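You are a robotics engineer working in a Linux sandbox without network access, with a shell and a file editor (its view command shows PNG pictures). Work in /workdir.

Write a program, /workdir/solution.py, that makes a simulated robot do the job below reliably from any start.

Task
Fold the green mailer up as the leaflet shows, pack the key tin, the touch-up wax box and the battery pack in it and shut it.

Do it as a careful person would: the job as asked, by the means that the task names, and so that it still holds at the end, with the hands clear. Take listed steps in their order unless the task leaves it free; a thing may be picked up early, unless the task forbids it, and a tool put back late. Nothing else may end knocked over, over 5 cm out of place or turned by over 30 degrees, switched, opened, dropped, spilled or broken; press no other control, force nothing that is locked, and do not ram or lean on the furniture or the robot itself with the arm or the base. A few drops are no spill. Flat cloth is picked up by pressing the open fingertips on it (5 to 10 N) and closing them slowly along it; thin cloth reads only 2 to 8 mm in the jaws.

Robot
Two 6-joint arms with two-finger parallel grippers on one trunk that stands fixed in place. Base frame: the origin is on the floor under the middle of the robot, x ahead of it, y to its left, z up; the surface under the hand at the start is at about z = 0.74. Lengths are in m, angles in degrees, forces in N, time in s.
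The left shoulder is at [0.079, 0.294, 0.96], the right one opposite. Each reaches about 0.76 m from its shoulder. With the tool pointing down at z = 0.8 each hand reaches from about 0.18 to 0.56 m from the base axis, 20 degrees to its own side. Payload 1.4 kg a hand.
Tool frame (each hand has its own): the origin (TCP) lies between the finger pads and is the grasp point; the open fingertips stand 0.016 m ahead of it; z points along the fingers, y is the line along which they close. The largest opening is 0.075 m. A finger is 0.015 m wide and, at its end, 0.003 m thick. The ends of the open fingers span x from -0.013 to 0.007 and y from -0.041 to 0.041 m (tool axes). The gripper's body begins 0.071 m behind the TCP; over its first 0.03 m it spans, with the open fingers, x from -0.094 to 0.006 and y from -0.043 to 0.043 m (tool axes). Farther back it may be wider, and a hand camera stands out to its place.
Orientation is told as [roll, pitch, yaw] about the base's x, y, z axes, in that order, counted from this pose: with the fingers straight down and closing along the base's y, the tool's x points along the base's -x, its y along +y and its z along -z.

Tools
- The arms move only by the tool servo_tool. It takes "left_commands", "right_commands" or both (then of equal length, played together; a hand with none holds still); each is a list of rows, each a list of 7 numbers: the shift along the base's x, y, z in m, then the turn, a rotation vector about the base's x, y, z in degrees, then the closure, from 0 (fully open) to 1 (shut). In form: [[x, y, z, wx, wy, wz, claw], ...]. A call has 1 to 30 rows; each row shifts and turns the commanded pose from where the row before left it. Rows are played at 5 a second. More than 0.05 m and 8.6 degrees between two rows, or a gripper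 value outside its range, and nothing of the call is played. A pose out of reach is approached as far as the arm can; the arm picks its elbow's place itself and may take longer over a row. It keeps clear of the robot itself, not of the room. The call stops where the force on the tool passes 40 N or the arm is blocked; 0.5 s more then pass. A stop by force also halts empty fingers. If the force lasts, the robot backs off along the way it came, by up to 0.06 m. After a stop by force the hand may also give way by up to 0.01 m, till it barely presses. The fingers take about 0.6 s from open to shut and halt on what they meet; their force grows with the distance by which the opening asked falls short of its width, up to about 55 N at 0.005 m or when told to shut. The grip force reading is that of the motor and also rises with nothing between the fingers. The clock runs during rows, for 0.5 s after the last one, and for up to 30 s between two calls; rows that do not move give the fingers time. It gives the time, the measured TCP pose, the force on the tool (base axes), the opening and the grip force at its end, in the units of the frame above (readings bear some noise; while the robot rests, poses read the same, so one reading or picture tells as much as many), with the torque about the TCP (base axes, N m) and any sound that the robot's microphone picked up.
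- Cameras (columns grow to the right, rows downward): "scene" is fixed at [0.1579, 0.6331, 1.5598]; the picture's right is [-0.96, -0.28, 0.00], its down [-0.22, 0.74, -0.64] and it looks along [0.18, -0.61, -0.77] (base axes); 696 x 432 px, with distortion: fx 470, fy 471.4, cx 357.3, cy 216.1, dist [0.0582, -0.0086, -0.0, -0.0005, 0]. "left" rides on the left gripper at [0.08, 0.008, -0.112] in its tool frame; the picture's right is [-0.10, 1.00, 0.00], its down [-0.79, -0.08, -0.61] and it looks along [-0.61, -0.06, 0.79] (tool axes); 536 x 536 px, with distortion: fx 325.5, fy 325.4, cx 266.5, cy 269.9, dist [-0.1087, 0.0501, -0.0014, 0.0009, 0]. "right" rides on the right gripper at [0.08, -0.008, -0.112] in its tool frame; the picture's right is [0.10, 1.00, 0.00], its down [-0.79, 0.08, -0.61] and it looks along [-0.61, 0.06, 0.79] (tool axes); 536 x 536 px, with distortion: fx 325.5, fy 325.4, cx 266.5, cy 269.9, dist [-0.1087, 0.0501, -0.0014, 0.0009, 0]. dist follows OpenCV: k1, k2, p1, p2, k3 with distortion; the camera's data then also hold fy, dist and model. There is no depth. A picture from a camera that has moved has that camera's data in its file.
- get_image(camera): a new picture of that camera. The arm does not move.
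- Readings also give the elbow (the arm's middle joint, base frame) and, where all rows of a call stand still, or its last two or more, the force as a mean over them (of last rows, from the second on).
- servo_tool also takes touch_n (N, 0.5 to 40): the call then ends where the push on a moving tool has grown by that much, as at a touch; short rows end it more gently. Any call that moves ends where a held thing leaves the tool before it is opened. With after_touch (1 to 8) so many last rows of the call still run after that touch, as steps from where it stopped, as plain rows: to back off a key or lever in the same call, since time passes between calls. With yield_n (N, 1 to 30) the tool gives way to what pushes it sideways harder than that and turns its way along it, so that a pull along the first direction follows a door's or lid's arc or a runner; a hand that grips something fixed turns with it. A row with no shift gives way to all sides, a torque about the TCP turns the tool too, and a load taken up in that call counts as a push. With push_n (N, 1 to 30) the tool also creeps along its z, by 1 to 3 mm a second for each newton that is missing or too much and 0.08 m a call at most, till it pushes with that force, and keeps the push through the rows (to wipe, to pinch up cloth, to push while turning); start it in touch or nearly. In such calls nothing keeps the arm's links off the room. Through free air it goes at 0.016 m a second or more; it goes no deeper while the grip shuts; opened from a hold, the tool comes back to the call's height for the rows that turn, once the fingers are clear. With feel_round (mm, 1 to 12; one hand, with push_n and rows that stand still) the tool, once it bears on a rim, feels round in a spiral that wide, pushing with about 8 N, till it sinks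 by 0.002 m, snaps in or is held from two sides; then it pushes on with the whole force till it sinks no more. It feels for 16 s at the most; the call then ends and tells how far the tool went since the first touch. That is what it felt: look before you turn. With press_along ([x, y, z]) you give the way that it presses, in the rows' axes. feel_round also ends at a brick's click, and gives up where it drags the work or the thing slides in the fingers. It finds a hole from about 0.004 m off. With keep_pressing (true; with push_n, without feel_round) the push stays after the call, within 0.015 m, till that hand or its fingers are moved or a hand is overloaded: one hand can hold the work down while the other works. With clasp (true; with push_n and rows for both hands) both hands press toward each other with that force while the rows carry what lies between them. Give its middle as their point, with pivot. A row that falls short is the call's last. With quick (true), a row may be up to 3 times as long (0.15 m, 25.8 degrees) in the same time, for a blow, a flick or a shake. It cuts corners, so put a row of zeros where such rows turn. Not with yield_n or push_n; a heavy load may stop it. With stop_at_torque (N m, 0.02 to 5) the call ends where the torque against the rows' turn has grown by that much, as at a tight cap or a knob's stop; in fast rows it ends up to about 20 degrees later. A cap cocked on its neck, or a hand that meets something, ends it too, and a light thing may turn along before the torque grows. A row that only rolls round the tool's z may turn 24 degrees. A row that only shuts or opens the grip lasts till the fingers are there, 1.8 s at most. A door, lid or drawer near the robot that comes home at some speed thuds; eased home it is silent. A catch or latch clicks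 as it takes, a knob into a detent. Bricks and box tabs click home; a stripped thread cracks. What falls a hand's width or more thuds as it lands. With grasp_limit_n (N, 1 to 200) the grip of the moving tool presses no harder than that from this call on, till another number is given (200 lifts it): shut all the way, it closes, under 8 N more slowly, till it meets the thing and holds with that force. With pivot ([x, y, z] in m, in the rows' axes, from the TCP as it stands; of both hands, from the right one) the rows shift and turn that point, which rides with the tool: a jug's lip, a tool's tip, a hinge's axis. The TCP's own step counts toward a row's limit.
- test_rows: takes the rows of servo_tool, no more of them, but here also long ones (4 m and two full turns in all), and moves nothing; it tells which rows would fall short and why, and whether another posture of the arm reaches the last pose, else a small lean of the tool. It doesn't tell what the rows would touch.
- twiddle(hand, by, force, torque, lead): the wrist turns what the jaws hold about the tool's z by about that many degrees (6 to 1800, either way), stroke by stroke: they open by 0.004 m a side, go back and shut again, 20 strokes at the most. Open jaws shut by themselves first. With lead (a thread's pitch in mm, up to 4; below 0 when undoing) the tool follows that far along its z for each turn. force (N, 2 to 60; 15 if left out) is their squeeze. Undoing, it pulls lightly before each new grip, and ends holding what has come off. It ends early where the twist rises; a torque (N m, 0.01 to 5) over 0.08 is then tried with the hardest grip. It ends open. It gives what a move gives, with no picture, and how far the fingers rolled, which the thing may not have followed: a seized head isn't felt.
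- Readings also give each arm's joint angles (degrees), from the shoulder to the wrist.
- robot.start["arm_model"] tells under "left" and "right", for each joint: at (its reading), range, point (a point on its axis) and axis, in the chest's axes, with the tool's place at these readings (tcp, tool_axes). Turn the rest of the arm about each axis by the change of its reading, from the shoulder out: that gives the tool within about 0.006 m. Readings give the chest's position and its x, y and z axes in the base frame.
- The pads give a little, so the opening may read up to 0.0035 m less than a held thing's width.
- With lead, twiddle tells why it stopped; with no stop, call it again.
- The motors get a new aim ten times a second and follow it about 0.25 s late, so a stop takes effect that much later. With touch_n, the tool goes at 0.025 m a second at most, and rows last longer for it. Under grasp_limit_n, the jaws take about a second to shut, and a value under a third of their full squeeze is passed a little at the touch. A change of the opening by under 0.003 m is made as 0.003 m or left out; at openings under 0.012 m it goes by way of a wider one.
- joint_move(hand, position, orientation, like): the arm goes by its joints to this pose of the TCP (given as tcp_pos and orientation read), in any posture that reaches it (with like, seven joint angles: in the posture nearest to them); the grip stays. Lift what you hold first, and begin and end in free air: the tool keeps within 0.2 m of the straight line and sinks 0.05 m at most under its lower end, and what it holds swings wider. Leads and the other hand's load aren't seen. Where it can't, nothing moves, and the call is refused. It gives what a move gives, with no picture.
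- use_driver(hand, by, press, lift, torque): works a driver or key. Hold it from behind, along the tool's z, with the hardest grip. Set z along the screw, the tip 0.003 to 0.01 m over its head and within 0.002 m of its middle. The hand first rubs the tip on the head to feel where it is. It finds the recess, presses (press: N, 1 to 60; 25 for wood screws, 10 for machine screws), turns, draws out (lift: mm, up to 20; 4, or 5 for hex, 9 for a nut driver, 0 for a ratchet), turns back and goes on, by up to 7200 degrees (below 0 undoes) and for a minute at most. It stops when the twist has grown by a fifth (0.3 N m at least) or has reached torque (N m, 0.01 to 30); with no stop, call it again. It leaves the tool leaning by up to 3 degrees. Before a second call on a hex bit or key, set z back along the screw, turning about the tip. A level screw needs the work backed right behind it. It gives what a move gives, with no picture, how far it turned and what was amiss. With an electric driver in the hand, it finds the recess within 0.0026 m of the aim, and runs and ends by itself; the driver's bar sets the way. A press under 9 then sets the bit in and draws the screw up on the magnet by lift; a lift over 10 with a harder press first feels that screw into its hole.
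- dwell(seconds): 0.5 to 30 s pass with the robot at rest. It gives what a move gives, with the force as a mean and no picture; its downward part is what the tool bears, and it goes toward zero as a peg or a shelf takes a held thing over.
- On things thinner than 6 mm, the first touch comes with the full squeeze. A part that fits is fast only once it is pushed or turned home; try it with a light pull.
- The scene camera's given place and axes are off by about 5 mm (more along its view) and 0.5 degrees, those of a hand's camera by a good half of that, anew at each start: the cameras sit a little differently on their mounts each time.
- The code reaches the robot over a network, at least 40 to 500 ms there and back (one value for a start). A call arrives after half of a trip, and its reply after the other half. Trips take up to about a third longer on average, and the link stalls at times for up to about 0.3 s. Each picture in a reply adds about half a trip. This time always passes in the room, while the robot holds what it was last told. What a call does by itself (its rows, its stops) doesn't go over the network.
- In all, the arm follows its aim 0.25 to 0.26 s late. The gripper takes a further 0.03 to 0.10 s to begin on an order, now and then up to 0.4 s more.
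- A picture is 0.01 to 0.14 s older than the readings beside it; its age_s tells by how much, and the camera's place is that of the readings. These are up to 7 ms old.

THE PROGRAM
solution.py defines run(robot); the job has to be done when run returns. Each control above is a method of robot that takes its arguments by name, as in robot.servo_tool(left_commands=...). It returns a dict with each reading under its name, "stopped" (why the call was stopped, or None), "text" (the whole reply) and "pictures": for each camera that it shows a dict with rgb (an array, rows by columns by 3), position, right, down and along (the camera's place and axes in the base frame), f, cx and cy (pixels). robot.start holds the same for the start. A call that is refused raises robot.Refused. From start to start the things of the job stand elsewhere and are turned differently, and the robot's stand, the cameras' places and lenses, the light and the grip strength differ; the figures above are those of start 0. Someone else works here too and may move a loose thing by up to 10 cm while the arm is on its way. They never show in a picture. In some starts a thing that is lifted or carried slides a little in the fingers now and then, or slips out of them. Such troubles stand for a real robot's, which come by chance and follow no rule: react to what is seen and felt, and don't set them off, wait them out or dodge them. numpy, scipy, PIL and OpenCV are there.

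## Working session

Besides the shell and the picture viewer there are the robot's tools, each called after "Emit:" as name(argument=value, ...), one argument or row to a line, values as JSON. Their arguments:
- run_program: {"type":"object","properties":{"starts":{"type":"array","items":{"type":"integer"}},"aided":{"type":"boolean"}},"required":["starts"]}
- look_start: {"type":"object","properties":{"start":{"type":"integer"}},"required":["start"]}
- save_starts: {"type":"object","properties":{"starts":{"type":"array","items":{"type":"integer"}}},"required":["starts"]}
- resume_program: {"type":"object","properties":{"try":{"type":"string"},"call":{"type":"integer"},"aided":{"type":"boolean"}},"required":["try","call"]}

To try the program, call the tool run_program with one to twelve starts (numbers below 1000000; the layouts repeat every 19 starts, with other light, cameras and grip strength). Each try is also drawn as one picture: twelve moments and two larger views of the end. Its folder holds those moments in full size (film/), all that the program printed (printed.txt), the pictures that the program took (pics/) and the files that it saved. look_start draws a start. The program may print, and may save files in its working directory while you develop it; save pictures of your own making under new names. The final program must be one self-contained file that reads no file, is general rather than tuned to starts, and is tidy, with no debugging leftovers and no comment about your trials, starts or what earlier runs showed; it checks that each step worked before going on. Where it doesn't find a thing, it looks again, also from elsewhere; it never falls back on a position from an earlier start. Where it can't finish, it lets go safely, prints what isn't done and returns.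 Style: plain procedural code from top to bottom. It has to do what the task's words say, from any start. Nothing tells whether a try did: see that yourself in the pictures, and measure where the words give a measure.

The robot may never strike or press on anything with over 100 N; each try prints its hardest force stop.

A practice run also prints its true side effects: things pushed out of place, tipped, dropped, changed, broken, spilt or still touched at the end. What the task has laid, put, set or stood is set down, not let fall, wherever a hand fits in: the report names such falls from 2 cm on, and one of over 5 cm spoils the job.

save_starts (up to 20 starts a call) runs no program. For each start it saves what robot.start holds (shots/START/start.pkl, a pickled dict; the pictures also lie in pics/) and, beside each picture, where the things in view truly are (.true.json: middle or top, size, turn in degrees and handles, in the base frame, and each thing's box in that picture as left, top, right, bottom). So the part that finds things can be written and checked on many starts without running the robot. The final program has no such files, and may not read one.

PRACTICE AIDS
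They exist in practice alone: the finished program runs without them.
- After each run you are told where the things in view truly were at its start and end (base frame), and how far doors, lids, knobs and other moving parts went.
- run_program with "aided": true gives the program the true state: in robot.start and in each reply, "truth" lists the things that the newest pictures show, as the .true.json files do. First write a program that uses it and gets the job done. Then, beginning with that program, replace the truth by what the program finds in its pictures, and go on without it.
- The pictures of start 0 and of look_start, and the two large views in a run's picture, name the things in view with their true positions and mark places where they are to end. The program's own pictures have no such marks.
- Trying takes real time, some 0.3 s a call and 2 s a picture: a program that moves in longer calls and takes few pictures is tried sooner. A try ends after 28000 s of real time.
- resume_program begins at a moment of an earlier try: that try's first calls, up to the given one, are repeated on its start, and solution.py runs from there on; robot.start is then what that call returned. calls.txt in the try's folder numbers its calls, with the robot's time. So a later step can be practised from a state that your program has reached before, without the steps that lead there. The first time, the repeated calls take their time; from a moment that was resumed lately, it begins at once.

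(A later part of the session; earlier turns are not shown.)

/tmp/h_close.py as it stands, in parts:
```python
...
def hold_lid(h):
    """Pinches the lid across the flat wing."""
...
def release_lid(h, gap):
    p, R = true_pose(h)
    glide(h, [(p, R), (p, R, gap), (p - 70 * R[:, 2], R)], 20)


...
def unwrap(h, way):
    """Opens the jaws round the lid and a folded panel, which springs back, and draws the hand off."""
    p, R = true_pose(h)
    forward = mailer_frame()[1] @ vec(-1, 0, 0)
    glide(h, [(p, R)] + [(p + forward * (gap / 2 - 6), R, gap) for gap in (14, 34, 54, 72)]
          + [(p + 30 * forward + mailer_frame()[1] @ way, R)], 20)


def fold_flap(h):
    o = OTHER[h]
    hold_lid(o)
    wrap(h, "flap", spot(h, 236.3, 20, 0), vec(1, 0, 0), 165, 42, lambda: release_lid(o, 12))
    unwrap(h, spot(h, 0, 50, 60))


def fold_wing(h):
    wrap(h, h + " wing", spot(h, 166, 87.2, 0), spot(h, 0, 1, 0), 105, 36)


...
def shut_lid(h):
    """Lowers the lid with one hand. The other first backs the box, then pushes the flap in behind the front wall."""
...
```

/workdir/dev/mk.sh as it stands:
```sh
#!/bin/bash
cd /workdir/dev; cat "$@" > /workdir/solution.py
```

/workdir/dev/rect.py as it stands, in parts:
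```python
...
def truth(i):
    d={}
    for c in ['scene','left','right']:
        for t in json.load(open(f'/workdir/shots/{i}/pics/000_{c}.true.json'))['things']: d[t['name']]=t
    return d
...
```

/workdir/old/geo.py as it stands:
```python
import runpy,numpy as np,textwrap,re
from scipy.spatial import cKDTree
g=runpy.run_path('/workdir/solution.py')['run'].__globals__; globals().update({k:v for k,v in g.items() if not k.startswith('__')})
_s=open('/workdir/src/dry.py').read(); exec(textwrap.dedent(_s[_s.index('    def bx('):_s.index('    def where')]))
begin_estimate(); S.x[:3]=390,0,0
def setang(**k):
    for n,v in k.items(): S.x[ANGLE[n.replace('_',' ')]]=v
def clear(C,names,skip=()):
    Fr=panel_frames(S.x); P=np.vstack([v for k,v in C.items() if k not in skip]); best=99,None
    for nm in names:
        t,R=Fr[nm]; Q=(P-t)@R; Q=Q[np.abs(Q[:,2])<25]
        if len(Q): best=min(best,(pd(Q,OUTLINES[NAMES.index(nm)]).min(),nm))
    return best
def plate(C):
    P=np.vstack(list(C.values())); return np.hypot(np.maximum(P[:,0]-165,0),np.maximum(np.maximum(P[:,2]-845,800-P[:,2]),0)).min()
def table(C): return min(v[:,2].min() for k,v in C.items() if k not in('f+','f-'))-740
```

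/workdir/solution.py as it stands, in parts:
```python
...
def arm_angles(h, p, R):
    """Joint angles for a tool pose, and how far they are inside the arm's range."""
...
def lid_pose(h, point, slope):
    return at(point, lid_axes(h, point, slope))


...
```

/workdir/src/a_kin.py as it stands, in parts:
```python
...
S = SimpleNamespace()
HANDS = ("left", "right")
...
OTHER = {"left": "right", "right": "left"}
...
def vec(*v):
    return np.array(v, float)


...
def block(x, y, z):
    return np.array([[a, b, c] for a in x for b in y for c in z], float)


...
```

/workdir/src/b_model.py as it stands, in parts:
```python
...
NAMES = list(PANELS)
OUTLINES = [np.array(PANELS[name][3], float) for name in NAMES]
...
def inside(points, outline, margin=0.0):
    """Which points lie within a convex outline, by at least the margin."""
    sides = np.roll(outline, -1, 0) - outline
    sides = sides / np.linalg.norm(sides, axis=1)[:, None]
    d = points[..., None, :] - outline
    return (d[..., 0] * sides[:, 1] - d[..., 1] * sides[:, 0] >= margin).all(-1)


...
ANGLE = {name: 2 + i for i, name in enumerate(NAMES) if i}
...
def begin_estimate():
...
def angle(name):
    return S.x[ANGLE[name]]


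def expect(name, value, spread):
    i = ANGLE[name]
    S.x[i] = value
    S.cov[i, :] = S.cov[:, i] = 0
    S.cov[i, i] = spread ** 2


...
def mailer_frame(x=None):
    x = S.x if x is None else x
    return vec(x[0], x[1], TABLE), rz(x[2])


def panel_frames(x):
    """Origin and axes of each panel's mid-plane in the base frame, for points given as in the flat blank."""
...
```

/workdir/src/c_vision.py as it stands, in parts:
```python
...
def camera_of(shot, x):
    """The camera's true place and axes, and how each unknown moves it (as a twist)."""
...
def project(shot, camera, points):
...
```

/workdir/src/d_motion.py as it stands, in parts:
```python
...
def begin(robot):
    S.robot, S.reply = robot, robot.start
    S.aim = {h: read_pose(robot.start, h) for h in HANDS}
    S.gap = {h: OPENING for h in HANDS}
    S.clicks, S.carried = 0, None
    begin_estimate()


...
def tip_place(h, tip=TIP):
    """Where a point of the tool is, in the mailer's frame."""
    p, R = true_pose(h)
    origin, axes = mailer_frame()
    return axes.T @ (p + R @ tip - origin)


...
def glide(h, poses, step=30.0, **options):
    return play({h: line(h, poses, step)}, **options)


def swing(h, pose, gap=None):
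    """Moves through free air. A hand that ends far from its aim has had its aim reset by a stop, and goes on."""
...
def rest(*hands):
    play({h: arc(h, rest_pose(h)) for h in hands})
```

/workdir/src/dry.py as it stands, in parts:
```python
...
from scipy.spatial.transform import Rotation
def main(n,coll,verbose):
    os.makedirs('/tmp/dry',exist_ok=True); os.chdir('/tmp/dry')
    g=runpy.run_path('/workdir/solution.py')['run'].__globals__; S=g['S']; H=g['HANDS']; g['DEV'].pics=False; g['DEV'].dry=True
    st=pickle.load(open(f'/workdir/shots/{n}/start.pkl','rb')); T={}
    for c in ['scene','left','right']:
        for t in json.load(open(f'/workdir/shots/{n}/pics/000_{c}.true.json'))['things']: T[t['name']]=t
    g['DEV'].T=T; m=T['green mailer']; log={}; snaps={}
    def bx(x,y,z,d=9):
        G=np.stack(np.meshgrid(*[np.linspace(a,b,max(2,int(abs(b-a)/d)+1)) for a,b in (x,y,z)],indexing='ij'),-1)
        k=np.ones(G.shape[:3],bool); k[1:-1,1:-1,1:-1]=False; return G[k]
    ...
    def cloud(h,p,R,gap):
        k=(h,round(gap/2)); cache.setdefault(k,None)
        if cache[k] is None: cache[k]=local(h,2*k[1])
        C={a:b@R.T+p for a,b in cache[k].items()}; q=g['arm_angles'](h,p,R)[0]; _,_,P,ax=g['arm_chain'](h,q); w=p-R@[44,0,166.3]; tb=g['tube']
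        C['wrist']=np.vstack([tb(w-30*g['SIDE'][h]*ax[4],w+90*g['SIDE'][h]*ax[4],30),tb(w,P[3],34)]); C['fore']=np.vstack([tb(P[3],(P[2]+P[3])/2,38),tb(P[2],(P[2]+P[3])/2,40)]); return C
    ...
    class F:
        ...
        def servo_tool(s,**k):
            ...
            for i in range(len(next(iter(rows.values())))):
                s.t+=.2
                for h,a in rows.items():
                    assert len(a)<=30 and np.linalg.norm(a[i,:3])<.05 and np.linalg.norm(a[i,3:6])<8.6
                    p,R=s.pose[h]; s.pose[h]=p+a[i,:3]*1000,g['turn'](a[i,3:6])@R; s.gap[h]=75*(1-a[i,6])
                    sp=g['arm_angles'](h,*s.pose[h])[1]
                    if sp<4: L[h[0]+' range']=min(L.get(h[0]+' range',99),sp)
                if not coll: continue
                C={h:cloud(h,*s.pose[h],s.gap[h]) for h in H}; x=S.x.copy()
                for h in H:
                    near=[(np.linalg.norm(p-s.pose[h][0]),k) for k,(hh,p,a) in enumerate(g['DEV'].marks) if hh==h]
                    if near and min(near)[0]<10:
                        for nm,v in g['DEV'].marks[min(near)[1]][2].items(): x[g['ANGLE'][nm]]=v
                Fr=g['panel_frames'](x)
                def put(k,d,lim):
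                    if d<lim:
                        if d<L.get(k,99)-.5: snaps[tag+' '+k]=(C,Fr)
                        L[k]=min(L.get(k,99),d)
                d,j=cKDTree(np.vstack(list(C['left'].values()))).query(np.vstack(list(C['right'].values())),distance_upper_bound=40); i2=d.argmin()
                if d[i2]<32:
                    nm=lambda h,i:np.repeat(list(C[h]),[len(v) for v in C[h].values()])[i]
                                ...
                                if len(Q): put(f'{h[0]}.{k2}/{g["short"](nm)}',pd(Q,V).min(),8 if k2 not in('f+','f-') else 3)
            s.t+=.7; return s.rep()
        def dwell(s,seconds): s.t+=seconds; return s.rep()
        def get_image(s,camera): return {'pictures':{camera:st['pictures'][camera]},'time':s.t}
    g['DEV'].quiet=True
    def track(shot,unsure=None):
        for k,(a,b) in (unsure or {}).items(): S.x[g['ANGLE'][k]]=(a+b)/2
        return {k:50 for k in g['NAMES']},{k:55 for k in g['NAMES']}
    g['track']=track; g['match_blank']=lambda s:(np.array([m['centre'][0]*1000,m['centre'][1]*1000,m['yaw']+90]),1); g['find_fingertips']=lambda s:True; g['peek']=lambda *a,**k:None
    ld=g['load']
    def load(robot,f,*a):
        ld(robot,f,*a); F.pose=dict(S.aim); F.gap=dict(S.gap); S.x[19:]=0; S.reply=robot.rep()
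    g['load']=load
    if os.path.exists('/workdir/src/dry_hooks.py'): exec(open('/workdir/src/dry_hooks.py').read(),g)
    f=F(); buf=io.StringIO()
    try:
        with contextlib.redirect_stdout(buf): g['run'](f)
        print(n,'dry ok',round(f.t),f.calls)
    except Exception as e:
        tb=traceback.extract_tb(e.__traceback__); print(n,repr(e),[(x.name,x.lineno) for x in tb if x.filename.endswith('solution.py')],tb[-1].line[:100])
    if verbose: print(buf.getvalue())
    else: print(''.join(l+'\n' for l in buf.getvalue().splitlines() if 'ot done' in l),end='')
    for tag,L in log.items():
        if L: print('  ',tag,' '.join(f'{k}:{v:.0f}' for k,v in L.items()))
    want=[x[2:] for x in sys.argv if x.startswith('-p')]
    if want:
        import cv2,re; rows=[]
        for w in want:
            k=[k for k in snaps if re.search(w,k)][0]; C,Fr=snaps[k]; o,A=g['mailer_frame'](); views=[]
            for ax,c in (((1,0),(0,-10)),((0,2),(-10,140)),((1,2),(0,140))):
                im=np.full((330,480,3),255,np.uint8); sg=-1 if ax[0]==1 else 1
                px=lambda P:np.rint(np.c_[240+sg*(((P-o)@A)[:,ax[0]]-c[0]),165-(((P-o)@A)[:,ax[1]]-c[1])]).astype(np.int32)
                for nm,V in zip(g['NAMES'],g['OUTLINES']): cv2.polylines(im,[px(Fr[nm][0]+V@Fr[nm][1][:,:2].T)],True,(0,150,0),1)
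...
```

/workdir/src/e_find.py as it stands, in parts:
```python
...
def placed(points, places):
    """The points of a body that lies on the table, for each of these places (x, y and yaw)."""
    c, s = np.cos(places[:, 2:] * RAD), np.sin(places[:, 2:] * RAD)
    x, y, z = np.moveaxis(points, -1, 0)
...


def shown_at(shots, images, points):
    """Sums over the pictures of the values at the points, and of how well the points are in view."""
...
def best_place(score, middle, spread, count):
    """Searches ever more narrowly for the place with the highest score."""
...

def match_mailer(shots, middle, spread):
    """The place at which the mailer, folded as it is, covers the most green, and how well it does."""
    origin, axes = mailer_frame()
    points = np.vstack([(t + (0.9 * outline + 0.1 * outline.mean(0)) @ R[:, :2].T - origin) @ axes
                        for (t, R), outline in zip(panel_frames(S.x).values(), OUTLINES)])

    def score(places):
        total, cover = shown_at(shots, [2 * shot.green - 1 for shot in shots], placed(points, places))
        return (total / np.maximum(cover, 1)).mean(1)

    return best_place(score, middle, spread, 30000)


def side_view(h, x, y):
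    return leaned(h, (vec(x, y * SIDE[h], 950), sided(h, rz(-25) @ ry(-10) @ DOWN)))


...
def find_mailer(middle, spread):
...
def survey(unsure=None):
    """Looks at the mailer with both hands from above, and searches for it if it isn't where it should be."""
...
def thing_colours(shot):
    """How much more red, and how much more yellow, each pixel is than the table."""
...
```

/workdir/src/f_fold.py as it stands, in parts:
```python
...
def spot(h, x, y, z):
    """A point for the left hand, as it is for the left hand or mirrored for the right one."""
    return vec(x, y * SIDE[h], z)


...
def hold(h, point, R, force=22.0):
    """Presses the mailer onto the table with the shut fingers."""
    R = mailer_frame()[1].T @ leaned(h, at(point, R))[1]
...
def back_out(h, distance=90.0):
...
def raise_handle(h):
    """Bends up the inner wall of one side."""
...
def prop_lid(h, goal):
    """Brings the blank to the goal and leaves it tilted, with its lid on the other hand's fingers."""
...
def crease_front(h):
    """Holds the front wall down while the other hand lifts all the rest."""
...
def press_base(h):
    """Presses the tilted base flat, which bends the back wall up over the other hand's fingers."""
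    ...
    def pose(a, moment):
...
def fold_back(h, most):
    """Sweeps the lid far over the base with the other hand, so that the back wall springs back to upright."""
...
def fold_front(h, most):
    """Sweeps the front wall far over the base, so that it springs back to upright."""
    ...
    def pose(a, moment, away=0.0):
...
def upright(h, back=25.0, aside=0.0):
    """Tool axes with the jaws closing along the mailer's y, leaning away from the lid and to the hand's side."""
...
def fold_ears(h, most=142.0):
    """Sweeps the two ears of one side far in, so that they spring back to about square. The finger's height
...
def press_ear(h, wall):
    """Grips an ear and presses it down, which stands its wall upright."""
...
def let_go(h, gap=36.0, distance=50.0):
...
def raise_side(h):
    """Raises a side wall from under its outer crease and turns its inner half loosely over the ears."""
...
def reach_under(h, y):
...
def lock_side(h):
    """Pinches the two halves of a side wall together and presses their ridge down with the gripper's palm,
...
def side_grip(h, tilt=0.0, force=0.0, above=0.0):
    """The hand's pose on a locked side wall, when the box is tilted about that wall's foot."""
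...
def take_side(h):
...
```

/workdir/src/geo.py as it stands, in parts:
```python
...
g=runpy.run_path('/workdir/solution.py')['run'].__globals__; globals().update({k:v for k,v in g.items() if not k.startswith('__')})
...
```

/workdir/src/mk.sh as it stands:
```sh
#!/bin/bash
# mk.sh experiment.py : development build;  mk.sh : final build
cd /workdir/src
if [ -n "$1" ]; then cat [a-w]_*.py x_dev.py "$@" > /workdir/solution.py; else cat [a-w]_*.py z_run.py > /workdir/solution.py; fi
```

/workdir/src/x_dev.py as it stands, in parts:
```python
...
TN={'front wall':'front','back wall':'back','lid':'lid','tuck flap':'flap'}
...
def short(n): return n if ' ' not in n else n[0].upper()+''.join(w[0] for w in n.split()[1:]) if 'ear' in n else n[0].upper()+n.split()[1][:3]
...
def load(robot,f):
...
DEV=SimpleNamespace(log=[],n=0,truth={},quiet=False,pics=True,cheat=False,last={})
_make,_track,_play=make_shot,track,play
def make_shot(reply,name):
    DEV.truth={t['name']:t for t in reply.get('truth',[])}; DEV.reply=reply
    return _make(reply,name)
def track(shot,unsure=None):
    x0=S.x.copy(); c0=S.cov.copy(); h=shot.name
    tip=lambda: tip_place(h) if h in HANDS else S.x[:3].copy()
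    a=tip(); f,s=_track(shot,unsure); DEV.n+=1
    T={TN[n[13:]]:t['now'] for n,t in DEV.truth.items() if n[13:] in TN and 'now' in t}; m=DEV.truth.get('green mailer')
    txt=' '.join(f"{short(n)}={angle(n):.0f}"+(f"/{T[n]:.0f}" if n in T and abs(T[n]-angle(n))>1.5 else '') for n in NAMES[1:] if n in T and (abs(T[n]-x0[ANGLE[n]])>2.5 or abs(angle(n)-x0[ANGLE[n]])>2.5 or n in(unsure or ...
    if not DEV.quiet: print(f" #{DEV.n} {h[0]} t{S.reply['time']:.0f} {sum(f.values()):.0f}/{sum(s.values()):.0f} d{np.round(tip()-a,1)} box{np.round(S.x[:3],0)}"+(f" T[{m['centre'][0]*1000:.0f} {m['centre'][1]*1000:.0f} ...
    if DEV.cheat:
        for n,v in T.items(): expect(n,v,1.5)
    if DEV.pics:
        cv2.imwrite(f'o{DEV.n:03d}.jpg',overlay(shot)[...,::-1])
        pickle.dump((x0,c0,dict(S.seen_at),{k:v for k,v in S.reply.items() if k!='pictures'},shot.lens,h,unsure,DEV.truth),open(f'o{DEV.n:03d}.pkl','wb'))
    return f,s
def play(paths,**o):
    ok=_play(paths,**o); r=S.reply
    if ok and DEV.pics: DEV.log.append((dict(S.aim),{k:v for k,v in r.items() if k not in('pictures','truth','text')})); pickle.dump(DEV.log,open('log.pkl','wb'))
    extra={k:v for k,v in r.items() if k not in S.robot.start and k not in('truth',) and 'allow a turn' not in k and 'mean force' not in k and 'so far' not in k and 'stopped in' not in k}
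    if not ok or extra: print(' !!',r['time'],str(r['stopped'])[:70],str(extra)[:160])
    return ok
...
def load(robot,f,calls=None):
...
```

View /workdir/v/a.png

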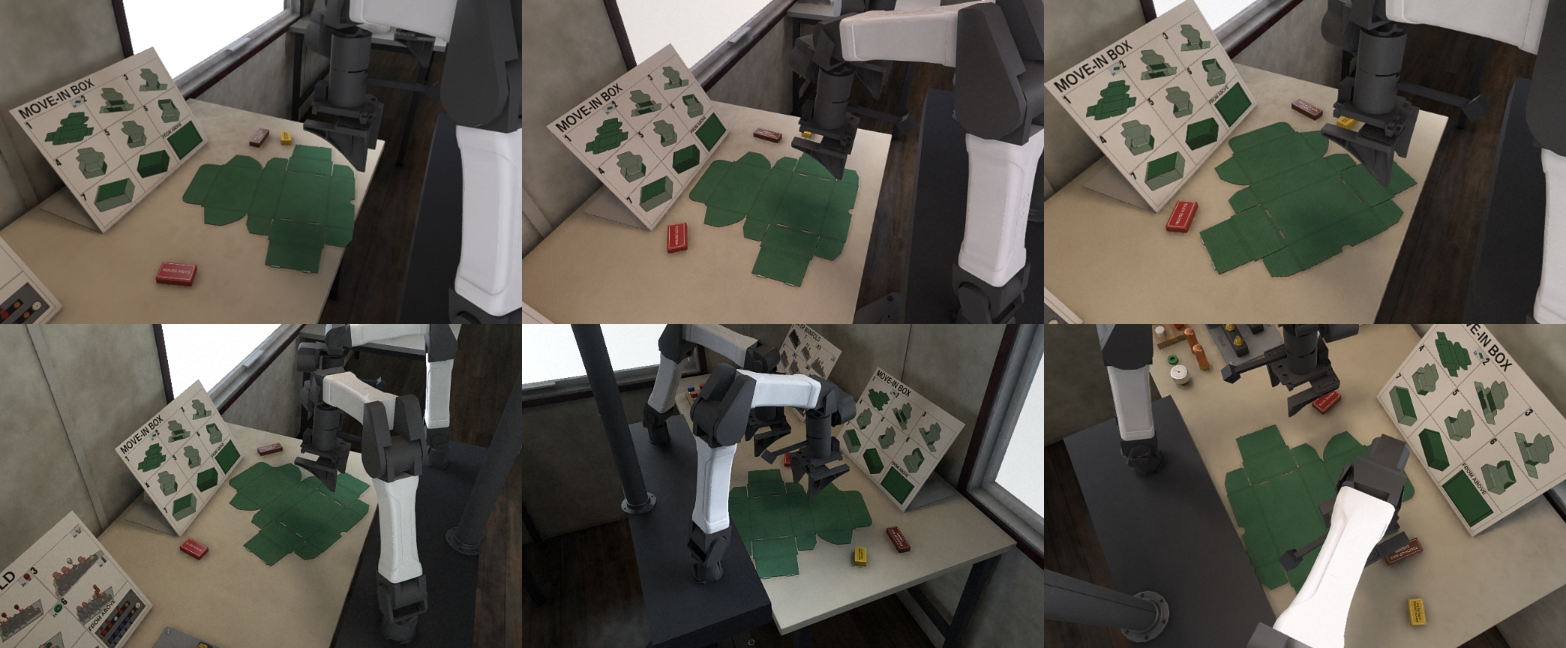

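```bash
cd /workdir/src; python3 - <<'E'
import re
s=open('e_find.py').read()
old=s[s.index('def match_mailer'):s.index('def side_view')]
new='''def match_mailer(shots, middle, spread):
    """The place at which the mailer, folded as it is, covers the most green, and how well it does."""
    origin, axes = mailer_frame()
    grid = block(np.arange(-105, 293, 27), np.arange(-216, 217, 27), (0,))
    points = np.vstack([(t + grid[inside(grid[:, :2], outline)] @ R.T - origin) @ axes
                        for (t, R), outline in zip(panel_frames(S.x).values(), OUTLINES)])

    def score(places):
        total, cover = shown_at(shots, [2 * shot.green - 1 for shot in shots], placed(points, places))
        return (total / np.maximum(cover, 1)).mean(1)

    return best_place(score, middle, spread, 8000)


'''
open('e_find.py','w').write(s.replace(old,new))
s=open('x_dev.py').read()
old=s[s.index('def track(shot'):s.index('def play(')]
new='''def track(shots,unsure=None):
    x0=S.x.copy(); c0=S.cov.copy(); h=shots[0].name
    tip=lambda: tip_place(h) if h in HANDS else S.x[:3].copy()
    a=tip(); q=_track(shots,unsure); DEV.n+=1; truth={}
    for shot in shots: truth.update(shot.truth)
    T={TN[n[13:]]:t['now'] for n,t in truth.items() if n[13:] in TN and 'now' in t}; m=truth.get('green mailer')
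    txt=' '.join(f"{short(n)}={angle(n):.0f}"+(f"/{T[n]:.0f}" if n in T and abs(T[n]-angle(n))>1.5 else '') for n in NAMES[1:] if n in T and (abs(T[n]-x0[ANGLE[n]])>3.5 or abs(angle(n)-x0[ANGLE[n]])>3.5 or n in(unsure or{})) or n not in T and n in (unsure or {}))
    if not DEV.quiet: print(f" #{DEV.n} {''.join(s.name[0] for s in shots)} t{S.reply['time']:.0f} {S.found.sum():.0f}/{S.shown.sum():.0f} d{np.round(tip()-a).astype(int)} box{np.round(S.x[:3]).astype(int)}"+(f" T[{m['centre'][0]*1000:.0f} {m['centre'][1]*1000:.0f} {m['yaw']+90:.0f}]"+(f" tilt{m['tilt']}" if m['tilt'] else '') if m else ''),txt)
    if DEV.cheat:
        for n,v in T.items(): expect(n,v,1.5)
    if DEV.pics:
        cv2.imwrite(f'o{DEV.n:03d}.jpg',np.hstack([cv2.resize(im,(im.shape[1]*432//im.shape[0],432)) for im in map(overlay,shots)])[...,::-1])
        pickle.dump((x0,c0,dict(S.seen_at),{k:v for k,v in S.reply.items() if k!='pictures'},[(s.name,s.lens,s.q,s.gap) for s in shots],unsure,truth),open(f'o{DEV.n:03d}.pkl','wb'))
    return q
'''
s=s.replace(old,new).replace("    return _make(reply,name)\n","    shot=_make(reply,name); shot.truth=DEV.truth; return shot\n")
open('x_dev.py','w').write(s)
s=open('dry.py').read()
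s=s.replace("        return {k:50 for k in g['NAMES']},{k:55 for k in g['NAMES']}\n","        S.found=np.full(17,50); S.shown=np.full(17,55); return .9\n").replace("g['match_blank']=lambda s:","g['match_mailer']=lambda *a:")
open('dry.py','w').write(s)
E
./mk.sh e9.py; python3 ../dev/thing_test.py
```

```text
 0 [10.  1. -2.] 0.74 q0.85 0.5s | 0.97 e6,0 x0.46,0.41 | 0.61 e6,-2 x0.78,0.44 | 1.00 e5,-1 x0.21,0.12 1.1
 1 [ 1.  2. -1.] 0.83 q0.87 0.3s | 0.95 e9,1 x0.44,0.44 | 0.46 e9,-5 x0.73,0.15 | 0.63 e9,2 x0.06,0.06 0.9
 2 [24. 11.  1.] 0.72 q0.75 0.4s | 0.89 e9,-3 x0.45,0.45 | 0.62 e5,-1 x0.73,0.39 | 0.75 e10,1 x0.27,0.16 1.0
 3 [-10.   7.  -0.] 0.90 q0.89 0.4s | 0.97 e3,0 x0.66,0.40 | 0.74 e5,2 x0.77,0.45 | 0.49 e3,3 x0.37,0.10 1.0
 4 [ 6. -9.  1.] 0.78 q0.77 0.4s | 0.98 e5,0 x0.41,0.30 | 0.42 e8,10 x0.74,0.40 | 0.93 e3,1 x0.25,0.15 1.0
 5 [ 6.  4. -0.] 0.93 q0.92 0.3s | 0.89 e4,0 x0.54,0.31 | 0.79 e5,-1 x0.78,0.30 | 0.70 e6,-0 x0.06,0.00 0.9
 6 [-8.  3. -3.] 0.78 q0.92 0.3s | 0.88 e8,2 x0.45,0.45 | 0.55 e17,-1 x0.77,0.43 | 0.74 e16,0 x0.13,0.07 1.0
 7 [-2. -2. -0.] 0.90 q0.87 0.4s | 0.79 e9,-1 x0.49,0.40 | 0.61 e6,3 x0.70,0.45 | 0.95 e4,1 x0.15,0.10 1.0
 8 [  7. -16.   1.] 0.93 q0.91 0.3s | 0.87 e7,1 x0.48,0.32 | 0.57 e5,-7 x0.76,0.42 | 0.45 e5,0 x0.13,0.12 0.9
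 9 [ 1. -4.  2.] 0.91 q0.89 0.4s | 0.89 e5,0 x0.52,0.52 | 0.65 e4,-5 x0.75,0.34 | 0.96 e4,-1 x0.14,0.13 1.0
10 [ 9. -2. -1.] 0.73 q0.76 0.5s | 0.96 e4,0 x0.54,0.54 | 0.78 e3,-1 x0.81,0.37 | 0.49 e3,-2 x0.19,0.12 1.1
11 [-7.  5. -1.] 0.87 q0.86 0.4s | 0.90 e7,-0 x0.46,0.46 | 0.60 e10,2 x0.72,0.44 | 0.58 e7,2 x0.24,0.13 1.0
12 [ 9. -4.  2.] 0.84 q0.92 0.5s | 0.96 e6,-1 x0.36,0.35 | 0.44 e8,12 x0.71,0.37 | 0.87 e3,-1 x0.01,0.01 1.1
13 [11. -1.  1.] 0.88 q0.88 0.4s | 0.95 e11,-0 x0.55,0.55 | 0.68 e10,2 x0.77,0.34 | 0.66 e13,2 x0.14,0.12 1.0
14 [-3.  9.  0.] 0.86 q0.87 0.4s | 0.90 e3,-1 x0.44,0.35 | 0.39 e4,-2 x0.70,0.43 | 0.97 e1,0 x0.25,0.18 1.0
15 [3. 0. 0.] 0.89 q0.87 0.5s | 0.90 e10,-1 x0.53,0.53 | 0.73 e8,-3 x0.69,0.37 | 0.97 e5,-2 x0.27,0.19 1.1
16 [ 1. -3. -1.] 0.81 q0.83 0.4s | miss x0.53,0.39 | 0.63 e1,1 x0.45,0.40 | 0.86 e2,0 x0.34,0.15 1.0
17 [ 6. 11. -2.] 0.81 q0.87 0.3s | 0.87 e10,-1 x0.48,0.45 | 0.65 e7,-1 x0.74,0.42 | 0.93 e7,-1 x0.28,0.25 1.0
18 [-10.  -4.  -3.] 0.87 q0.93 0.5s | 0.93 e0,0 x0.46,0.45 | 0.70 e6,2 x0.79,0.34 | 0.71 e7,0 x0.12,0.12 1.1
```

```bash
cd /workdir/src; cat > /tmp/wx.py <<'E'
import sys; sys.path.insert(0,'/workdir/src')
from geo import *
import json,pickle
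rows=[]
for n in (1,4,12,14,8,6,10,3):
    st=pickle.load(open(f'/workdir/shots/{n}/start.pkl','rb')); begin_estimate(); S.reply=st; row=[]
    for c in ['scene','right']:
        T={t['name']:t for t in json.load(open(f'/workdir/shots/{n}/pics/000_{c}.true.json'))['things']}
        sh=g['_make'](st,c); m=thing_colours(sh)
        for nm,col in (('touch-up wax box','red'),('battery pack','yellow')):
            if nm not in T: row+=[np.zeros((100,200,3),np.uint8)]; continue
            p=project(sh,camera_of(sh,S.x),np.array(T[nm]['centre'])*1000); r=30 if c=='scene' else 60
            a=cv2.getRectSubPix(st['pictures'][c]['rgb'],(2*r,2*r),tuple(p)); b=cv2.getRectSubPix((m[col]*255*(.3+.7*sh.clear)).astype(np.uint8),(2*r,2*r),tuple(p))
            row.append(np.hstack([cv2.resize(a,(100,100)),cv2.resize(np.dstack([b]*3),(100,100))]))
    rows.append(np.hstack(row))
cv2.imwrite('/workdir/v/a.png',np.hstack([np.vstack(rows[:4]),np.vstack(rows[4:])])[...,::-1])
E
python3 /tmp/wx.py
```

```text
(no output)
```

View /workdir/v/a.png

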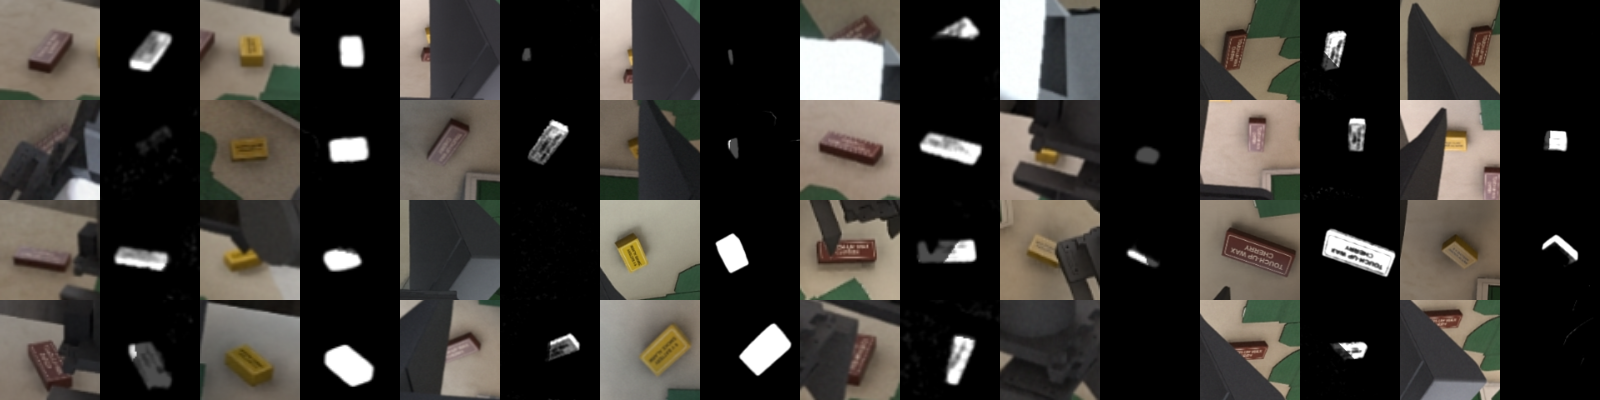

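```bash
cd /workdir/src; for f in e4 e5 e6 e7 e8 e10; do echo "## $f"; cat ../old/$f.py; done | cut -c1-260; grep -n "drag" ../dev/*.py | head
```

```text
## e4
def run(robot):
    load(robot,'020_start3/cal')
    h='right'; o='left'
    raise_handle(h)
    take_handle(h); say(h); peek(h)
    back_out(o); rest(o)
    move_by_handle(h,vec(300,0,3)); drop_handle(h)
    save('a')
    raise_wing(o); save('b')
    raise_lid(o); rest(o); save('c')
## e5
def run(robot):
    load(robot,'026_start3/b',68)
    h='right'; o='left'
    raise_lid(o); rest(o); save('c')
    look('scene')
    take_handle(h); say(h); peek(h)
    move_by_handle(h,vec(390,0,0))
    may_have_moved(4,2); look('scene'); save('c2')
    sweep_back(o,158,h); rest(o); drop_handle(h); rest(h); look('scene'); save('d')
## e6
def run(robot):
    load(robot,'042_start3/f',95); expect('back',77,2); expect('lid',1,2)
    h='right'; o='left'; DEV.cheat=True; DEV.quiet=True
    fold_front(o,153); rest(*HANDS); peek('scene',tag='set'); look('scene'); save('g')
    if angle('front')<70 or abs(S.x[0]-365)>30: return
    for h in HANDS:
        hold(OTHER[h],spot(h,0,-40,0),upright(OTHER[h],27,10)); fold_ears(h); back_out(OTHER[h]); rest(*HANDS); peek('scene',tag='set'); look('scene'); save(h)
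    roll_side('right')
## e7
def run(robot):
    load(robot,'051_start3/s2',231); DEV.cheat=True; DEV.quiet=False
    h='right'; o='left'
    lock_side(o); save('s3')
    let_go(o,36,70); let_go(h,36,70); rest(*HANDS); peek('scene',tag='set'); look('scene'); save('s4')
## e8
def run(robot):
    load(robot,'043_start3/g',108); DEV.cheat=True; DEV.quiet=True
    for h in HANDS:
        hold(OTHER[h],spot(h,0,-40,0),upright(OTHER[h],27,10)); fold_ears(h); back_out(OTHER[h]); rest(*HANDS); peek('scene',tag='set'); look('scene'); save(h)
## e10
def run(robot):
    load(robot,'054_start3/w2',338); DEV.cheat=True; DEV.quiet=False
    S.x[:3]=406,-6,-5
    shut_lid('left'); S.robot.dwell(seconds=10); peek('left','right'); rest(*HANDS); save('z')
../dev/cal0.py:79:def drag(goal,yaw=0):
../dev/cal0.py:89:            both(C,R,v=.01); E={h:(Gl[h]-where(h))*[1,1,0] for h in HANDS}; print('  drag',E,[S.r[h+'_contact_force'] for h in HANDS])
../dev/e6.py:3:    drag((.35,0))
```

```bash
cd /workdir/runs; ls 051_start3 | head -30 | tr '\n' ' '; for r in 042 051; do echo "## $r"; f=$(ls ${r}_start3/*.py | head -1); sed -n '/^def run/,$p' $f | cut -c1-330; done; grep -v "^  TRUE \s*$" 058_start3/printed.txt | cut -c1-150 | head -60
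```

```text
calls.txt film film.png log.pkl o001.jpg o001.pkl o002.jpg o002.pkl o003.jpg o003.pkl pics printed.txt s0.pkl s1.pkl s2.pkl s3.pkl s4.pkl solution.py ## 042
def run(robot):
    load(robot,'035_start3/e',75); expect('back',50,5); expect('front',35,3); expect('right top',2,2); expect('right inner',33,4)
    h='right'; o='left'; DEV.cheat=True; DEV.quiet=True
    fold_back(h,159); peek('scene',tag='set'); save('f')
    if angle('back')<78 or angle('lid')>14 or abs(S.x[0]-365)>30: return
    fold_front(o,156); rest(*HANDS); peek('scene',tag='set'); look('scene'); save('g')
    if angle('front')<70 or abs(S.x[0]-365)>30: return
    for h in HANDS:
        hold(OTHER[h],spot(h,0,-40,0),upright(OTHER[h],27,10)); fold_ears(h); back_out(OTHER[h]); rest(*HANDS); peek('scene',tag='set'); look('scene'); save(h)
    roll_side('right')
## 051
def run(robot):
    load(robot,'050_start3/r5',214); DEV.cheat=True; DEV.quiet=False
    h='right'; o='left'
    let_go(o,36,70); let_go(h,36,70); rest(o); peek(h,'scene',tag='set'); may_have_moved(4,2); look('scene'); look(h); save('s0')
    take_side(h); say(h)
    glide(h,[side_grip(h,t) for t in (5,10,15,20)],10); say(h); peek('scene')
    reach_under(o,168); say(o)
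    glide(h,[side_grip(h,t) for t in (15,10,5,0)]+[side_grip(h,0,12)],10); say(h); say(o); peek(o); save('s1')
    raise_side(o); say(o); peek(o); save('s2')
    lock_side(o); save('s3')
    let_go(o,36,70); let_go(h,36,70); rest(*HANDS); peek('scene',tag='set'); look('scene'); save('s4')
   l t422 aim[170.5 261.6   6.5] at[168.8 261.5   5.7] F[0. 0. 0.] gap41.5
   l t431 aim[ 3.  48.  10.2] at[ 0.5 46.2  9.7] F[-1. -0.  4.] gap41.5
   r t446 aim[ 102.  -199.3    6.5] at[  99.  -199.5    7.4] F[ 1. -0.  0.] gap31.3
   r t457 aim[  3.  -52.    9.5] at[  1.5 -52.7  14. ] F[0. 0. 2.] gap31.3
   r t470 aim[ 183.7 -153.7    6.5] at[ 181.7 -152.6   10.9] F[-0. -1.  1.] gap29.5
   r t480 aim[ 3.  -4.   7.3] at[ 1.7 -3.5 13.3] F[-1. -1.  5.] gap29.5
SAVED p 288
   r t494 aim[ 60.3 -68.  118.4] at[ 58.8 -69.8 120.7] F[-3. -1.  2.] gap2.2
  TRUE  back=90 front=89 Lwin=2 Ltop=83 Rbe=90 Rinn=93 Rout=90 Rtop=87 x=375
   l t502 aim[ 15.4  29.9 161.6] at[  9.3  25.3 167.9] F[-1.  1.  6.] gap57.7
  TRUE  Linn=96 Rfe=90 flap=106 x=372
   l t504 aim[ 51.9  33.1 134.8] at[ 38.5  28.7 136.7] F[-6. -0.  4.] gap38.1
  TRUE  flap=157 x=375 y=2
   l t516 aim[ 58.8  20.  148.4] at[ 57.9  21.4 146.9] F[-2.  1. -1.] gap6.8
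  TRUE  lid=3 Rwin=2 flap=172 x=380 y=-7 yaw=3
  TRUE set Lout=90 flap=103
SAVED f 307
   r t525 aim[ 58.2 -68.  118.4] at[ 56.6 -67.8 119.4] F[ 0. -1.  2.] gap2.2
  TRUE  lid=-0 y=-5 yaw=1
   l t532 aim[ 20.   83.5 115.2] at[ 19.   86.4 112. ] F[ 3.  3. -1.] gap57.7
  TRUE  Lfe=90 Lwin=91
   l t534 aim[ 45.9  57.8 118.2] at[ 38.5  61.1 115.8] F[-7.  2.  1.] gap34.1
  TRUE  Lwin=144 Rwin=0 x=385 yaw=-1
   l t538 aim[ 57.5  61.2 108.4] at[ 55.2  61.6 107.9] F[-1.  3.  2.] gap5.3
  TRUE  Lwin=172 Rwin=3 x=382 y=-7 yaw=2
SAVED w1 322
   r t547 aim[ 19.3 -82.1 115.6] at[ 19.8 -85.5 110.5] F[ 4. -4. -2.] gap58.3
  TRUE  Rwin=88 y=-12 yaw=5
   r t549 aim[ 42.5 -57.5 117.1] at[ 36.2 -58.3 115. ] F[ 1. -3. -0.] gap33.5
  TRUE  Lbe=90 Rwin=139 x=390 yaw=7
   r t552 aim[ 57.  -61.3 108.5] at[ 55.9 -60.1 110. ] F[-4. -1.  1.] gap5.0
  TRUE  Rwin=172 x=388 y=-9 yaw=5
  TRUE set Lwin=103 Rwin=100 x=390 y=-2 yaw=1
SAVED w2 339
   l t578 aim[-16.4  22.2 118.7] at[ -4.7  17.5 126. ] F[ 6. -1.  2.] gap0.0
  TRUE  back=91 lid=40 x=388 y=1 yaw=4
   r t582 aim[-37.5 -25.6 121.3] at[-45.5 -22.5 118.8] F[-4.  1.  3.] gap0.0
  TRUE  flap=115 x=384 yaw=6
   l t584 aim[-36.7  27.6  97.5] at[-21.3  19.3 108. ] F[ 5. -1.  3.] gap0.0
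   r t584 aim[-44.6 -24.1 101.6] at[-54.6 -24.6  95.9] F[-1. -1.  3.] gap0.0
  TRUE  lid=56
   l t586 aim[-40.4  28.3  85.8] at[-28.1  20.4  95.7] F[2. 1. 4.] gap0.0
   r t586 aim[-46.9 -22.9  85.6] at[-57.9 -24.8  78.4] F[-1. -1.  2.] gap0.0
  TRUE  lid=67
   l t591 aim[-37.2  26.3  59.5] at[-34.4  21.2  66.1] F[-0.  1.  5.] gap0.0
  TRUE  lid=91 flap=97
   l t593 aim[-45.9  36.   48. ] at[-34.8  22.   63.8] F[-4.  3. 18.] gap0.0
   l t595 aim[-57.7  48.5  36.5] at[-37.3  23.5  60.5] F[-2.  5. 23.] gap0.0
SAVED z 374
```

```bash
cd /workdir/runs; for r in 035 046 047 048 049 050; do echo "## $r"; sed -n '/^def run/,$p' ${r}_start3/solution.py | cut -c1-300; done; sed -n '/^def roll_side/,/^def [a-z_]*(.*):$/p' 046_start3/solution.py | head -30
```

```text
## 035
def run(robot):
    load(robot,'032_start3/d',72)
    h='right'; o='left'
    press_base(h); save('e'); fold_back(h,157); save('f')
    if angle('back')<70 or abs(S.x[0]-385)>30: return
    fold_front(o,157); rest(*HANDS); look('scene'); save('g')
    for h in HANDS:
        hold(OTHER[h],spot(h,0,-40,0),upright(OTHER[h],23,10)); fold_ears(h); back_out(OTHER[h]); rest(*HANDS); look('scene'); save(h)
## 046
def run(robot):
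    load(robot,'045_start3/right',166); DEV.cheat=True; DEV.quiet=True
    h='right'; o='left'
    hold(o, spot(o, 0, 40, 0), upright(o, 25, 5), 22)
    right_walls(h); peek('scene',tag='set'); save('w')
    roll_side(h)
## 047
def run(robot):
    load(robot,'046_start3/r1',183); DEV.cheat=True; DEV.quiet=True
    h='right'; o='left'
    expect('back',70,2); expect('front',77,2)
    glide(h,[roll_pose(h,*r) for r in((55, 84, 31, 62), (53, 66, 16, 54), (53, 58, 8, 50))],8); say(h); peek(h)
    back_out(o,100); peek(h)
    press_ear(o,'front'); let_go(o); peek(h,o)
    press_ear(o,'back'); peek(h); save('r2')
    lock_side(h)
## 048
def run(robot):
    load(robot,'047_start3/r2',209); DEV.cheat=True; DEV.quiet=True
    h='right'; o='left'
    S.aim[h]=read_pose(S.reply,h); S.gap[h]=16
    set_gap(h, 0, grasp_limit_n=200); print(S.reply['text'][-420:])
    say(h); peek(h,'scene'); save('r4')
    let_go(o,36,80); peek(h)
    let_go(h,44,80); peek(h); rest(*HANDS); peek('scene',tag='set'); look('scene'); save('r5')
## 049
def run(robot):
    load(robot,'046_start3/w',179); DEV.cheat=True; DEV.quiet=True
    h='right'; o='left'
    raise_side(h); say(h); peek(h,tag='set')
    back_out(o,100)
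    press_ear(o,'front'); let_go(o); peek(h,o)
    press_ear(o,'back'); peek(h); save('r2')
    lock_side(h); save('r4')
## 050
def run(robot):
    load(robot,'049_start3/r4',212); DEV.cheat=True; DEV.quiet=True
    h='right'; o='left'
    R = upright(h, 46)
    say(h,PALM)
    for force in (30,38,46,54,62):
        ok=glide(h, [pushing(h, spot(h, -39, 95.5, 67), R, -UP * force, PALM)], 6)
        say(h, PALM); peek(h)
        if 'click' in S.reply['text'] or not ok: break
    print([k for k in S.reply if 'sound' in k.lower()], S.reply['text'][:200])
    save('r5')
    let_go(h,30,40); peek(h)
def roll_side(h):
    """Raises a side wall, turns its inner half over the ears and pinches the two halves together."""
    o = OTHER[h]

    def pose(y, z, roll, gap, inward=0.0, up=0.0):
        return (*pushing(h, spot(h, 0, y, z), upright(h, 22, roll), spot(h, 0, -inward, up), pad(-SIDE[h], gap)), gap)

    swing(h, pose(242, 70, 45, 0)[:2], 0)
    glide(h, [pose(240, 12, 45, 0), pose(190, 9, 45, 0)], 15)
    glide(h, [pose(*row) for row in ((178, 11, 45, 0, 1, 0), (170, 30, 45, 0, 1, 1), (157, 51, 42, 0, 1, 1), (143, 67, 40, 20, 1, 1),
                (112, 86, 40, 60, 0, 0), (85, 98, 40, 75), (61, 99, 39, 75))], 8)
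    say(h); peek(h); save('r1')
    for row in ((55, 84, 31, 62), (53, 66, 16, 55), (55, 50, 0, 49), (63, 35, 0, 40), (77, 24, 0, 25), (86, 20, 0, 15)):
        ok = glide(h, [pose(*row)], 4); say(h); peek(h)
        if not ok or S.reply[h+'_contact_force'][2]>28: return
    save('r3')
    set_gap(h, 0, grasp_limit_n=200)
    say(h); peek(h, o); save('r4')


# ---------------------------------------------------------------- development only
import pickle, os
np.set_printoptions(precision=2,suppress=True,linewidth=190)
TN={'front wall':'front','back wall':'back','lid':'lid','tuck flap':'flap'}
for a in HANDS:
    for k,v in {'front ear':'front ear','back ear':'back ear','outer wall':'outer','wall top':'top','inner wall':'inner','lid wing':'wing'}.items(): TN[a+' '+k]=a+' '+v
def short(n): return n if ' ' not in n else n[0].upper()+''.join(w[0] for w in n.split()[1:]) if 'ear' in n else n[0].upper()+n.split()[1][:3]
def overlay(shot,scale=1):
```

```bash
cd /workdir/src; cat > t1.py <<'E'
def run(robot):
    begin(robot)
    find_mailer(vec(370,0,0),vec(230,260,180))
    goal=vec(390,float(os.environ.get('YW',30)),0); S.x[:3]=goal
    h,o='right','left'
    rest(*HANDS)
    raise_handle(h)
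    prop_lid(h,goal); crease_front(h); press_base(h); fold_back(h,159); fold_front(o,153); survey()
    for h in HANDS:
        hold(OTHER[h],spot(h,0,-40,0),upright(OTHER[h],27,10)); fold_ears(h); back_out(OTHER[h]); survey()
    h,o='right','left'
    hold(o, spot(o,0,40,0), upright(o,25,5),22); reach_under(h,178); raise_side(h); back_out(o,100); press_ear(o,'front'); let_go(o); press_ear(o,'back'); lock_side(h)
    let_go(o,36,70); let_go(h,36,70); survey()
    swing(h,side_grip(h,above=90),40); take_side(h)
    glide(h,[side_grip(h,t) for t in (5,10,15,20)],10); reach_under(o,168)
    glide(h,[side_grip(h,t) for t in (15,10,5,0)]+[side_grip(h,0,12)],10); raise_side(o); lock_side(o)
    let_go(o,36,70); let_go(h,36,70); survey()
    fold_flap('left'); survey()
    hold_lid('right'); fold_wing('left'); release_lid('right',40); fold_wing('right')
    for h in HANDS: unwrap(h,spot(h,0,110,20))
    survey(); shut_lid('left'); survey()
E
python3 - <<'E'
s=open('dry.py').read()
s=s.replace("                C={h:cloud(h,*s.pose[h],s.gap[h]) for h in H}; x=S.x.copy()\n","                C={h:cloud(h,*s.pose[h],s.gap[h]) for h in H}; x=S.x.copy()\n                for h in rows:\n                    P=np.vstack(list(C[h].values())); P=P[P[:,2]<740+34]-[x[0],x[1],740]\n                    if len(P): LOW.setdefault(tag,[]).append(P)\n")
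s=s.replace("def main(n,coll,verbose):","LOW={}\ndef main(n,coll,verbose):")
s=s.replace("    want=[x[2:]","    if '-l' in sys.argv:\n        for tag,P in LOW.items():\n            P=np.vstack(P); P=P[np.abs(P[:,1])>140]\n            if len(P): print('LOW',tag,P.min(0).round(),P.max(0).round())\n    want=[x[2:]")
open('dry.py','w').write(s)
E
./mk.sh t1.py; python3 dry.py 3 -c -l 2>&1 | cut -c1-220
```

```text
3 Trouble("a place is out of the left hand's reach") [('run', 1453), ('prop_lid', 991), ('swing', 650), ('arc', 598), ('aim_for', 564)] raise Trouble("a place is out of the %s hand's reach" % h)
   >raise_handle[hold(OTHER[h], spot(h, 0, 118, 0),] l.body~r.f+:26
   raise_handle>pry[slide(h, path, R, tip)] l.f-~r.f+:28 l.body~r.f+:24
   pry>ease_off[glide(h, [(p, R)] + [(p + mailer_f] l.body~r.f+:24
LOW raise_handle>pry[slide(h, [edge + 8 * out + 14 * UP] [  -6. -251.   13.] [  22. -191.   33.]
LOW raise_handle>pry[slide(h, [edge + 5 * out + 5 * UP,] [  -6. -260.   -5.] [  38. -188.   34.]
LOW raise_handle>pry[slide(h, [edge + out * (5 - (prelo] [  -6. -255.   -4.] [  38. -158.   34.]
LOW raise_handle>pry[slide(h, path, R, tip)] [  -6. -227.   -1.] [  34. -156.   34.]
LOW prop_lid>take_handle[slide(h, [start + 8 * UP], R, oute] [  16. -261.    7.] [  54. -236.   33.]
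LOW prop_lid>take_handle[glide(h, [(*at(spot(h, 22, y, z), ] [  16. -249.    7.] [  54. -154.   34.]
LOW prop_lid>take_handle[set_gap(h, 0, grasp_limit_n=200)] [  16. -189.   16.] [  45. -171.   33.]
LOW prop_lid>move_by_handle[glide(h, poses, 12)] [  13. -183.   24.] [  33. -171.   34.]
```

```bash
cd /workdir/runs; for r in 029 030 031 032; do echo "## $r"; sed -n '/^def run/,$p' ${r}_start3/solution.py | cut -c1-300; done; grep -v "^  TRUE \s*$" 032_start3/printed.txt | cut -c1-150 | head -30; cd ../src; python3 - <<'E'
from geo import *
for y in (-20,0,30,60):
  S.x[:3]=390,y,0
  print(y,[round(arm_angles('left',*lid_pose('left',spot('left',*p),s))[1]) for p,s in (((150,190,100),90),((150,175,55),28),((150,68,55),28),((135,68,115),28),((128,68,140),28))], arm_angles('left',*lid_pose('left',spot('left',150,190,100),90))[0].round())
E
```

```text
## 029
def run(robot):
    load(robot,'020_start3/cal',31)
    h='right'; o='left'
    raise_handle(h); back_out(o); rest(o); save('b')
    prop_lid(h,vec(390,0,0)); save('c')
    crease_front(h); save('d')
    fold_back(h,157); save('f')
## 030
def run(robot):
    load(robot,'020_start3/cal',31)
    h='right'; o='left'
    raise_handle(h); back_out(o); rest(o); save('b')
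    prop_lid(h,vec(390,0,0)); save('c')
    crease_front(h); save('d')
    fold_back(h,157); save('f')
## 031
def run(robot):
    load(robot,'020_start3/cal',31)
    h='right'; o='left'
    raise_handle(h); back_out(o); rest(o); save('b')
    prop_lid(h,vec(390,0,0)); save('c')
    crease_front(h); save('d')
    fold_back(h,157); save('f')
## 032
def run(robot):
    load(robot,'020_start3/cal',31)
    h='right'; o='left'
    raise_handle(h); back_out(o); rest(o); save('b')
    prop_lid(h,vec(390,0,0)); save('c')
    crease_front(h); save('d')
    fold_back(h,157); save('f')
   l t51 aim[   0.  -118.    -1.2] at[   0.2 -123.4    6.6] F[-4.  6. 10.] gap0.0
   l t52 aim[  -0.1 -113.7   -5.8] at[   0.7 -122.7    5.9] F[-1.  1.  9.] gap0.0
   l t54 aim[  -0.7 -110.   -10.7] at[   0.2 -122.8    5.5] F[-1.  3. 10.] gap0.0
   l t55 aim[  -0.8 -106.1  -15.3] at[   1.1 -123.2    5.2] F[-1.  2. 10.] gap0.0
 #1 r t58 51/84 d[2.8 7.2 0.4] box[322. -18.  11.] T[326 -13 12] 
   r t60 aim[   0.  -234.6   -4. ] at[  -0.2 -234.1   -0.5] F[-1.  0.  9.] gap45.9
   r t62 aim[   0.  -204.6   -1. ] at[   0.5 -226.6   -0.2] F[ 4. -9.  6.] gap46.5
   r t66 aim[   0.  -167.1   58.9] at[   2.1 -186.5   58.1] F[ 2. -7.  8.] gap46.2
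  TRUE  [0.324, -0.012, 0.741] -78.0 0 Rinn=68 Rtop=5
 #2 r t69 83/116 d[-1.4 -1.1  0.7] box[321. -17.  11.] T[324 -12 12] Rtop=31/1 Rinn=1/32
SAVED b t 74.5 call 48
   r t82 aim[  -9.1 -173.3   91.2] at[ -15.5 -172.1   90. ] F[ 4. -1. -0.] gap1.9
  TRUE  [0.37, 0.015, 0.799] -89.0 31 front=5 Rinn=57 Rtop=8
   l t91 aim[128.  68. 140.] at[128.5  68.7 136.9] F[ 5.  1. -2.] gap0.0
  TRUE  [0.368, 0.015, 0.808] -87.0 31 Lwin=2 Rinn=58 Rout=3 Rtop=8
  TRUE  [0.365, 0.014, 0.811] -83.0 26 Lwin=2 Rinn=32 Rtop=2
SAVED c t 94.5 call 59
   r t101 aim[-92.  -30.   -1.6] at[-84.3 -29.    4.9] F[-4. -3. 16.] gap0.0
   r t102 aim[-98.1 -30.8  -4.2] at[-84.9 -29.2   4.6] F[-1.  0. 18.] gap0.0
   r t104 aim[-103.8  -31.4   -6.2] at[-86.3 -28.2   4.6] F[ 0. -1. 18.] gap0.0
   r t105 aim[-108.3  -32.8   -8.2] at[-86.6 -28.    4.4] F[ 2.  0. 17.] gap0.0
  TRUE  [0.374, 0.012, 0.779] -90.0 39 back=6 front=38 Lwin=9 lid=2 Rinn=32
   l t110 aim[-34.4  68.  235.1] at[-31.8  67.5 236.8] F[ 6.  1. -2.] gap0.0
  TRUE  [0.336, 0.012, 0.8] -91.0 82 back=7 front=82 Lwin=6 lid=4 Rout=2
  TRUE  [0.375, 0.011, 0.778] -90.0 35 front=36 Lwin=2 Rinn=32 Rtop=2
SAVED d t 116.5 call 72
   r t122 aim[-30.  -50.   -1.6] at[-21.9 -47.7   7. ] F[-2. -3. 14.] gap0.0
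   r t123 aim[-36.5 -51.8  -5.4] at[-22.7 -47.3   6. ] F[-2. -2. 14.] gap0.0
   r t124 aim[-42.3 -54.   -9.1] at[-23.2 -47.2   5.4] F[-1. -1. 15.] gap0.0
   r t125 aim[-47.8 -56.2 -12.5] at[-23.9 -47.2   5.3] F[ 0. -2. 14.] gap0.0
-20 [13, 13, 18, 15, 14] [-6. 73. 48. 61. 15. -2.]
0 [6, 13, 16, 16, 16] [ -8.  79.  36.  75.  15. -11.]
30 [-13, -6, 15, 14, 14] [-11.  90.  14.  97.  16. -22.]
60 [-31, -25, 14, 13, 13] [-14.  91.  14. 106.  18. -32.]
```

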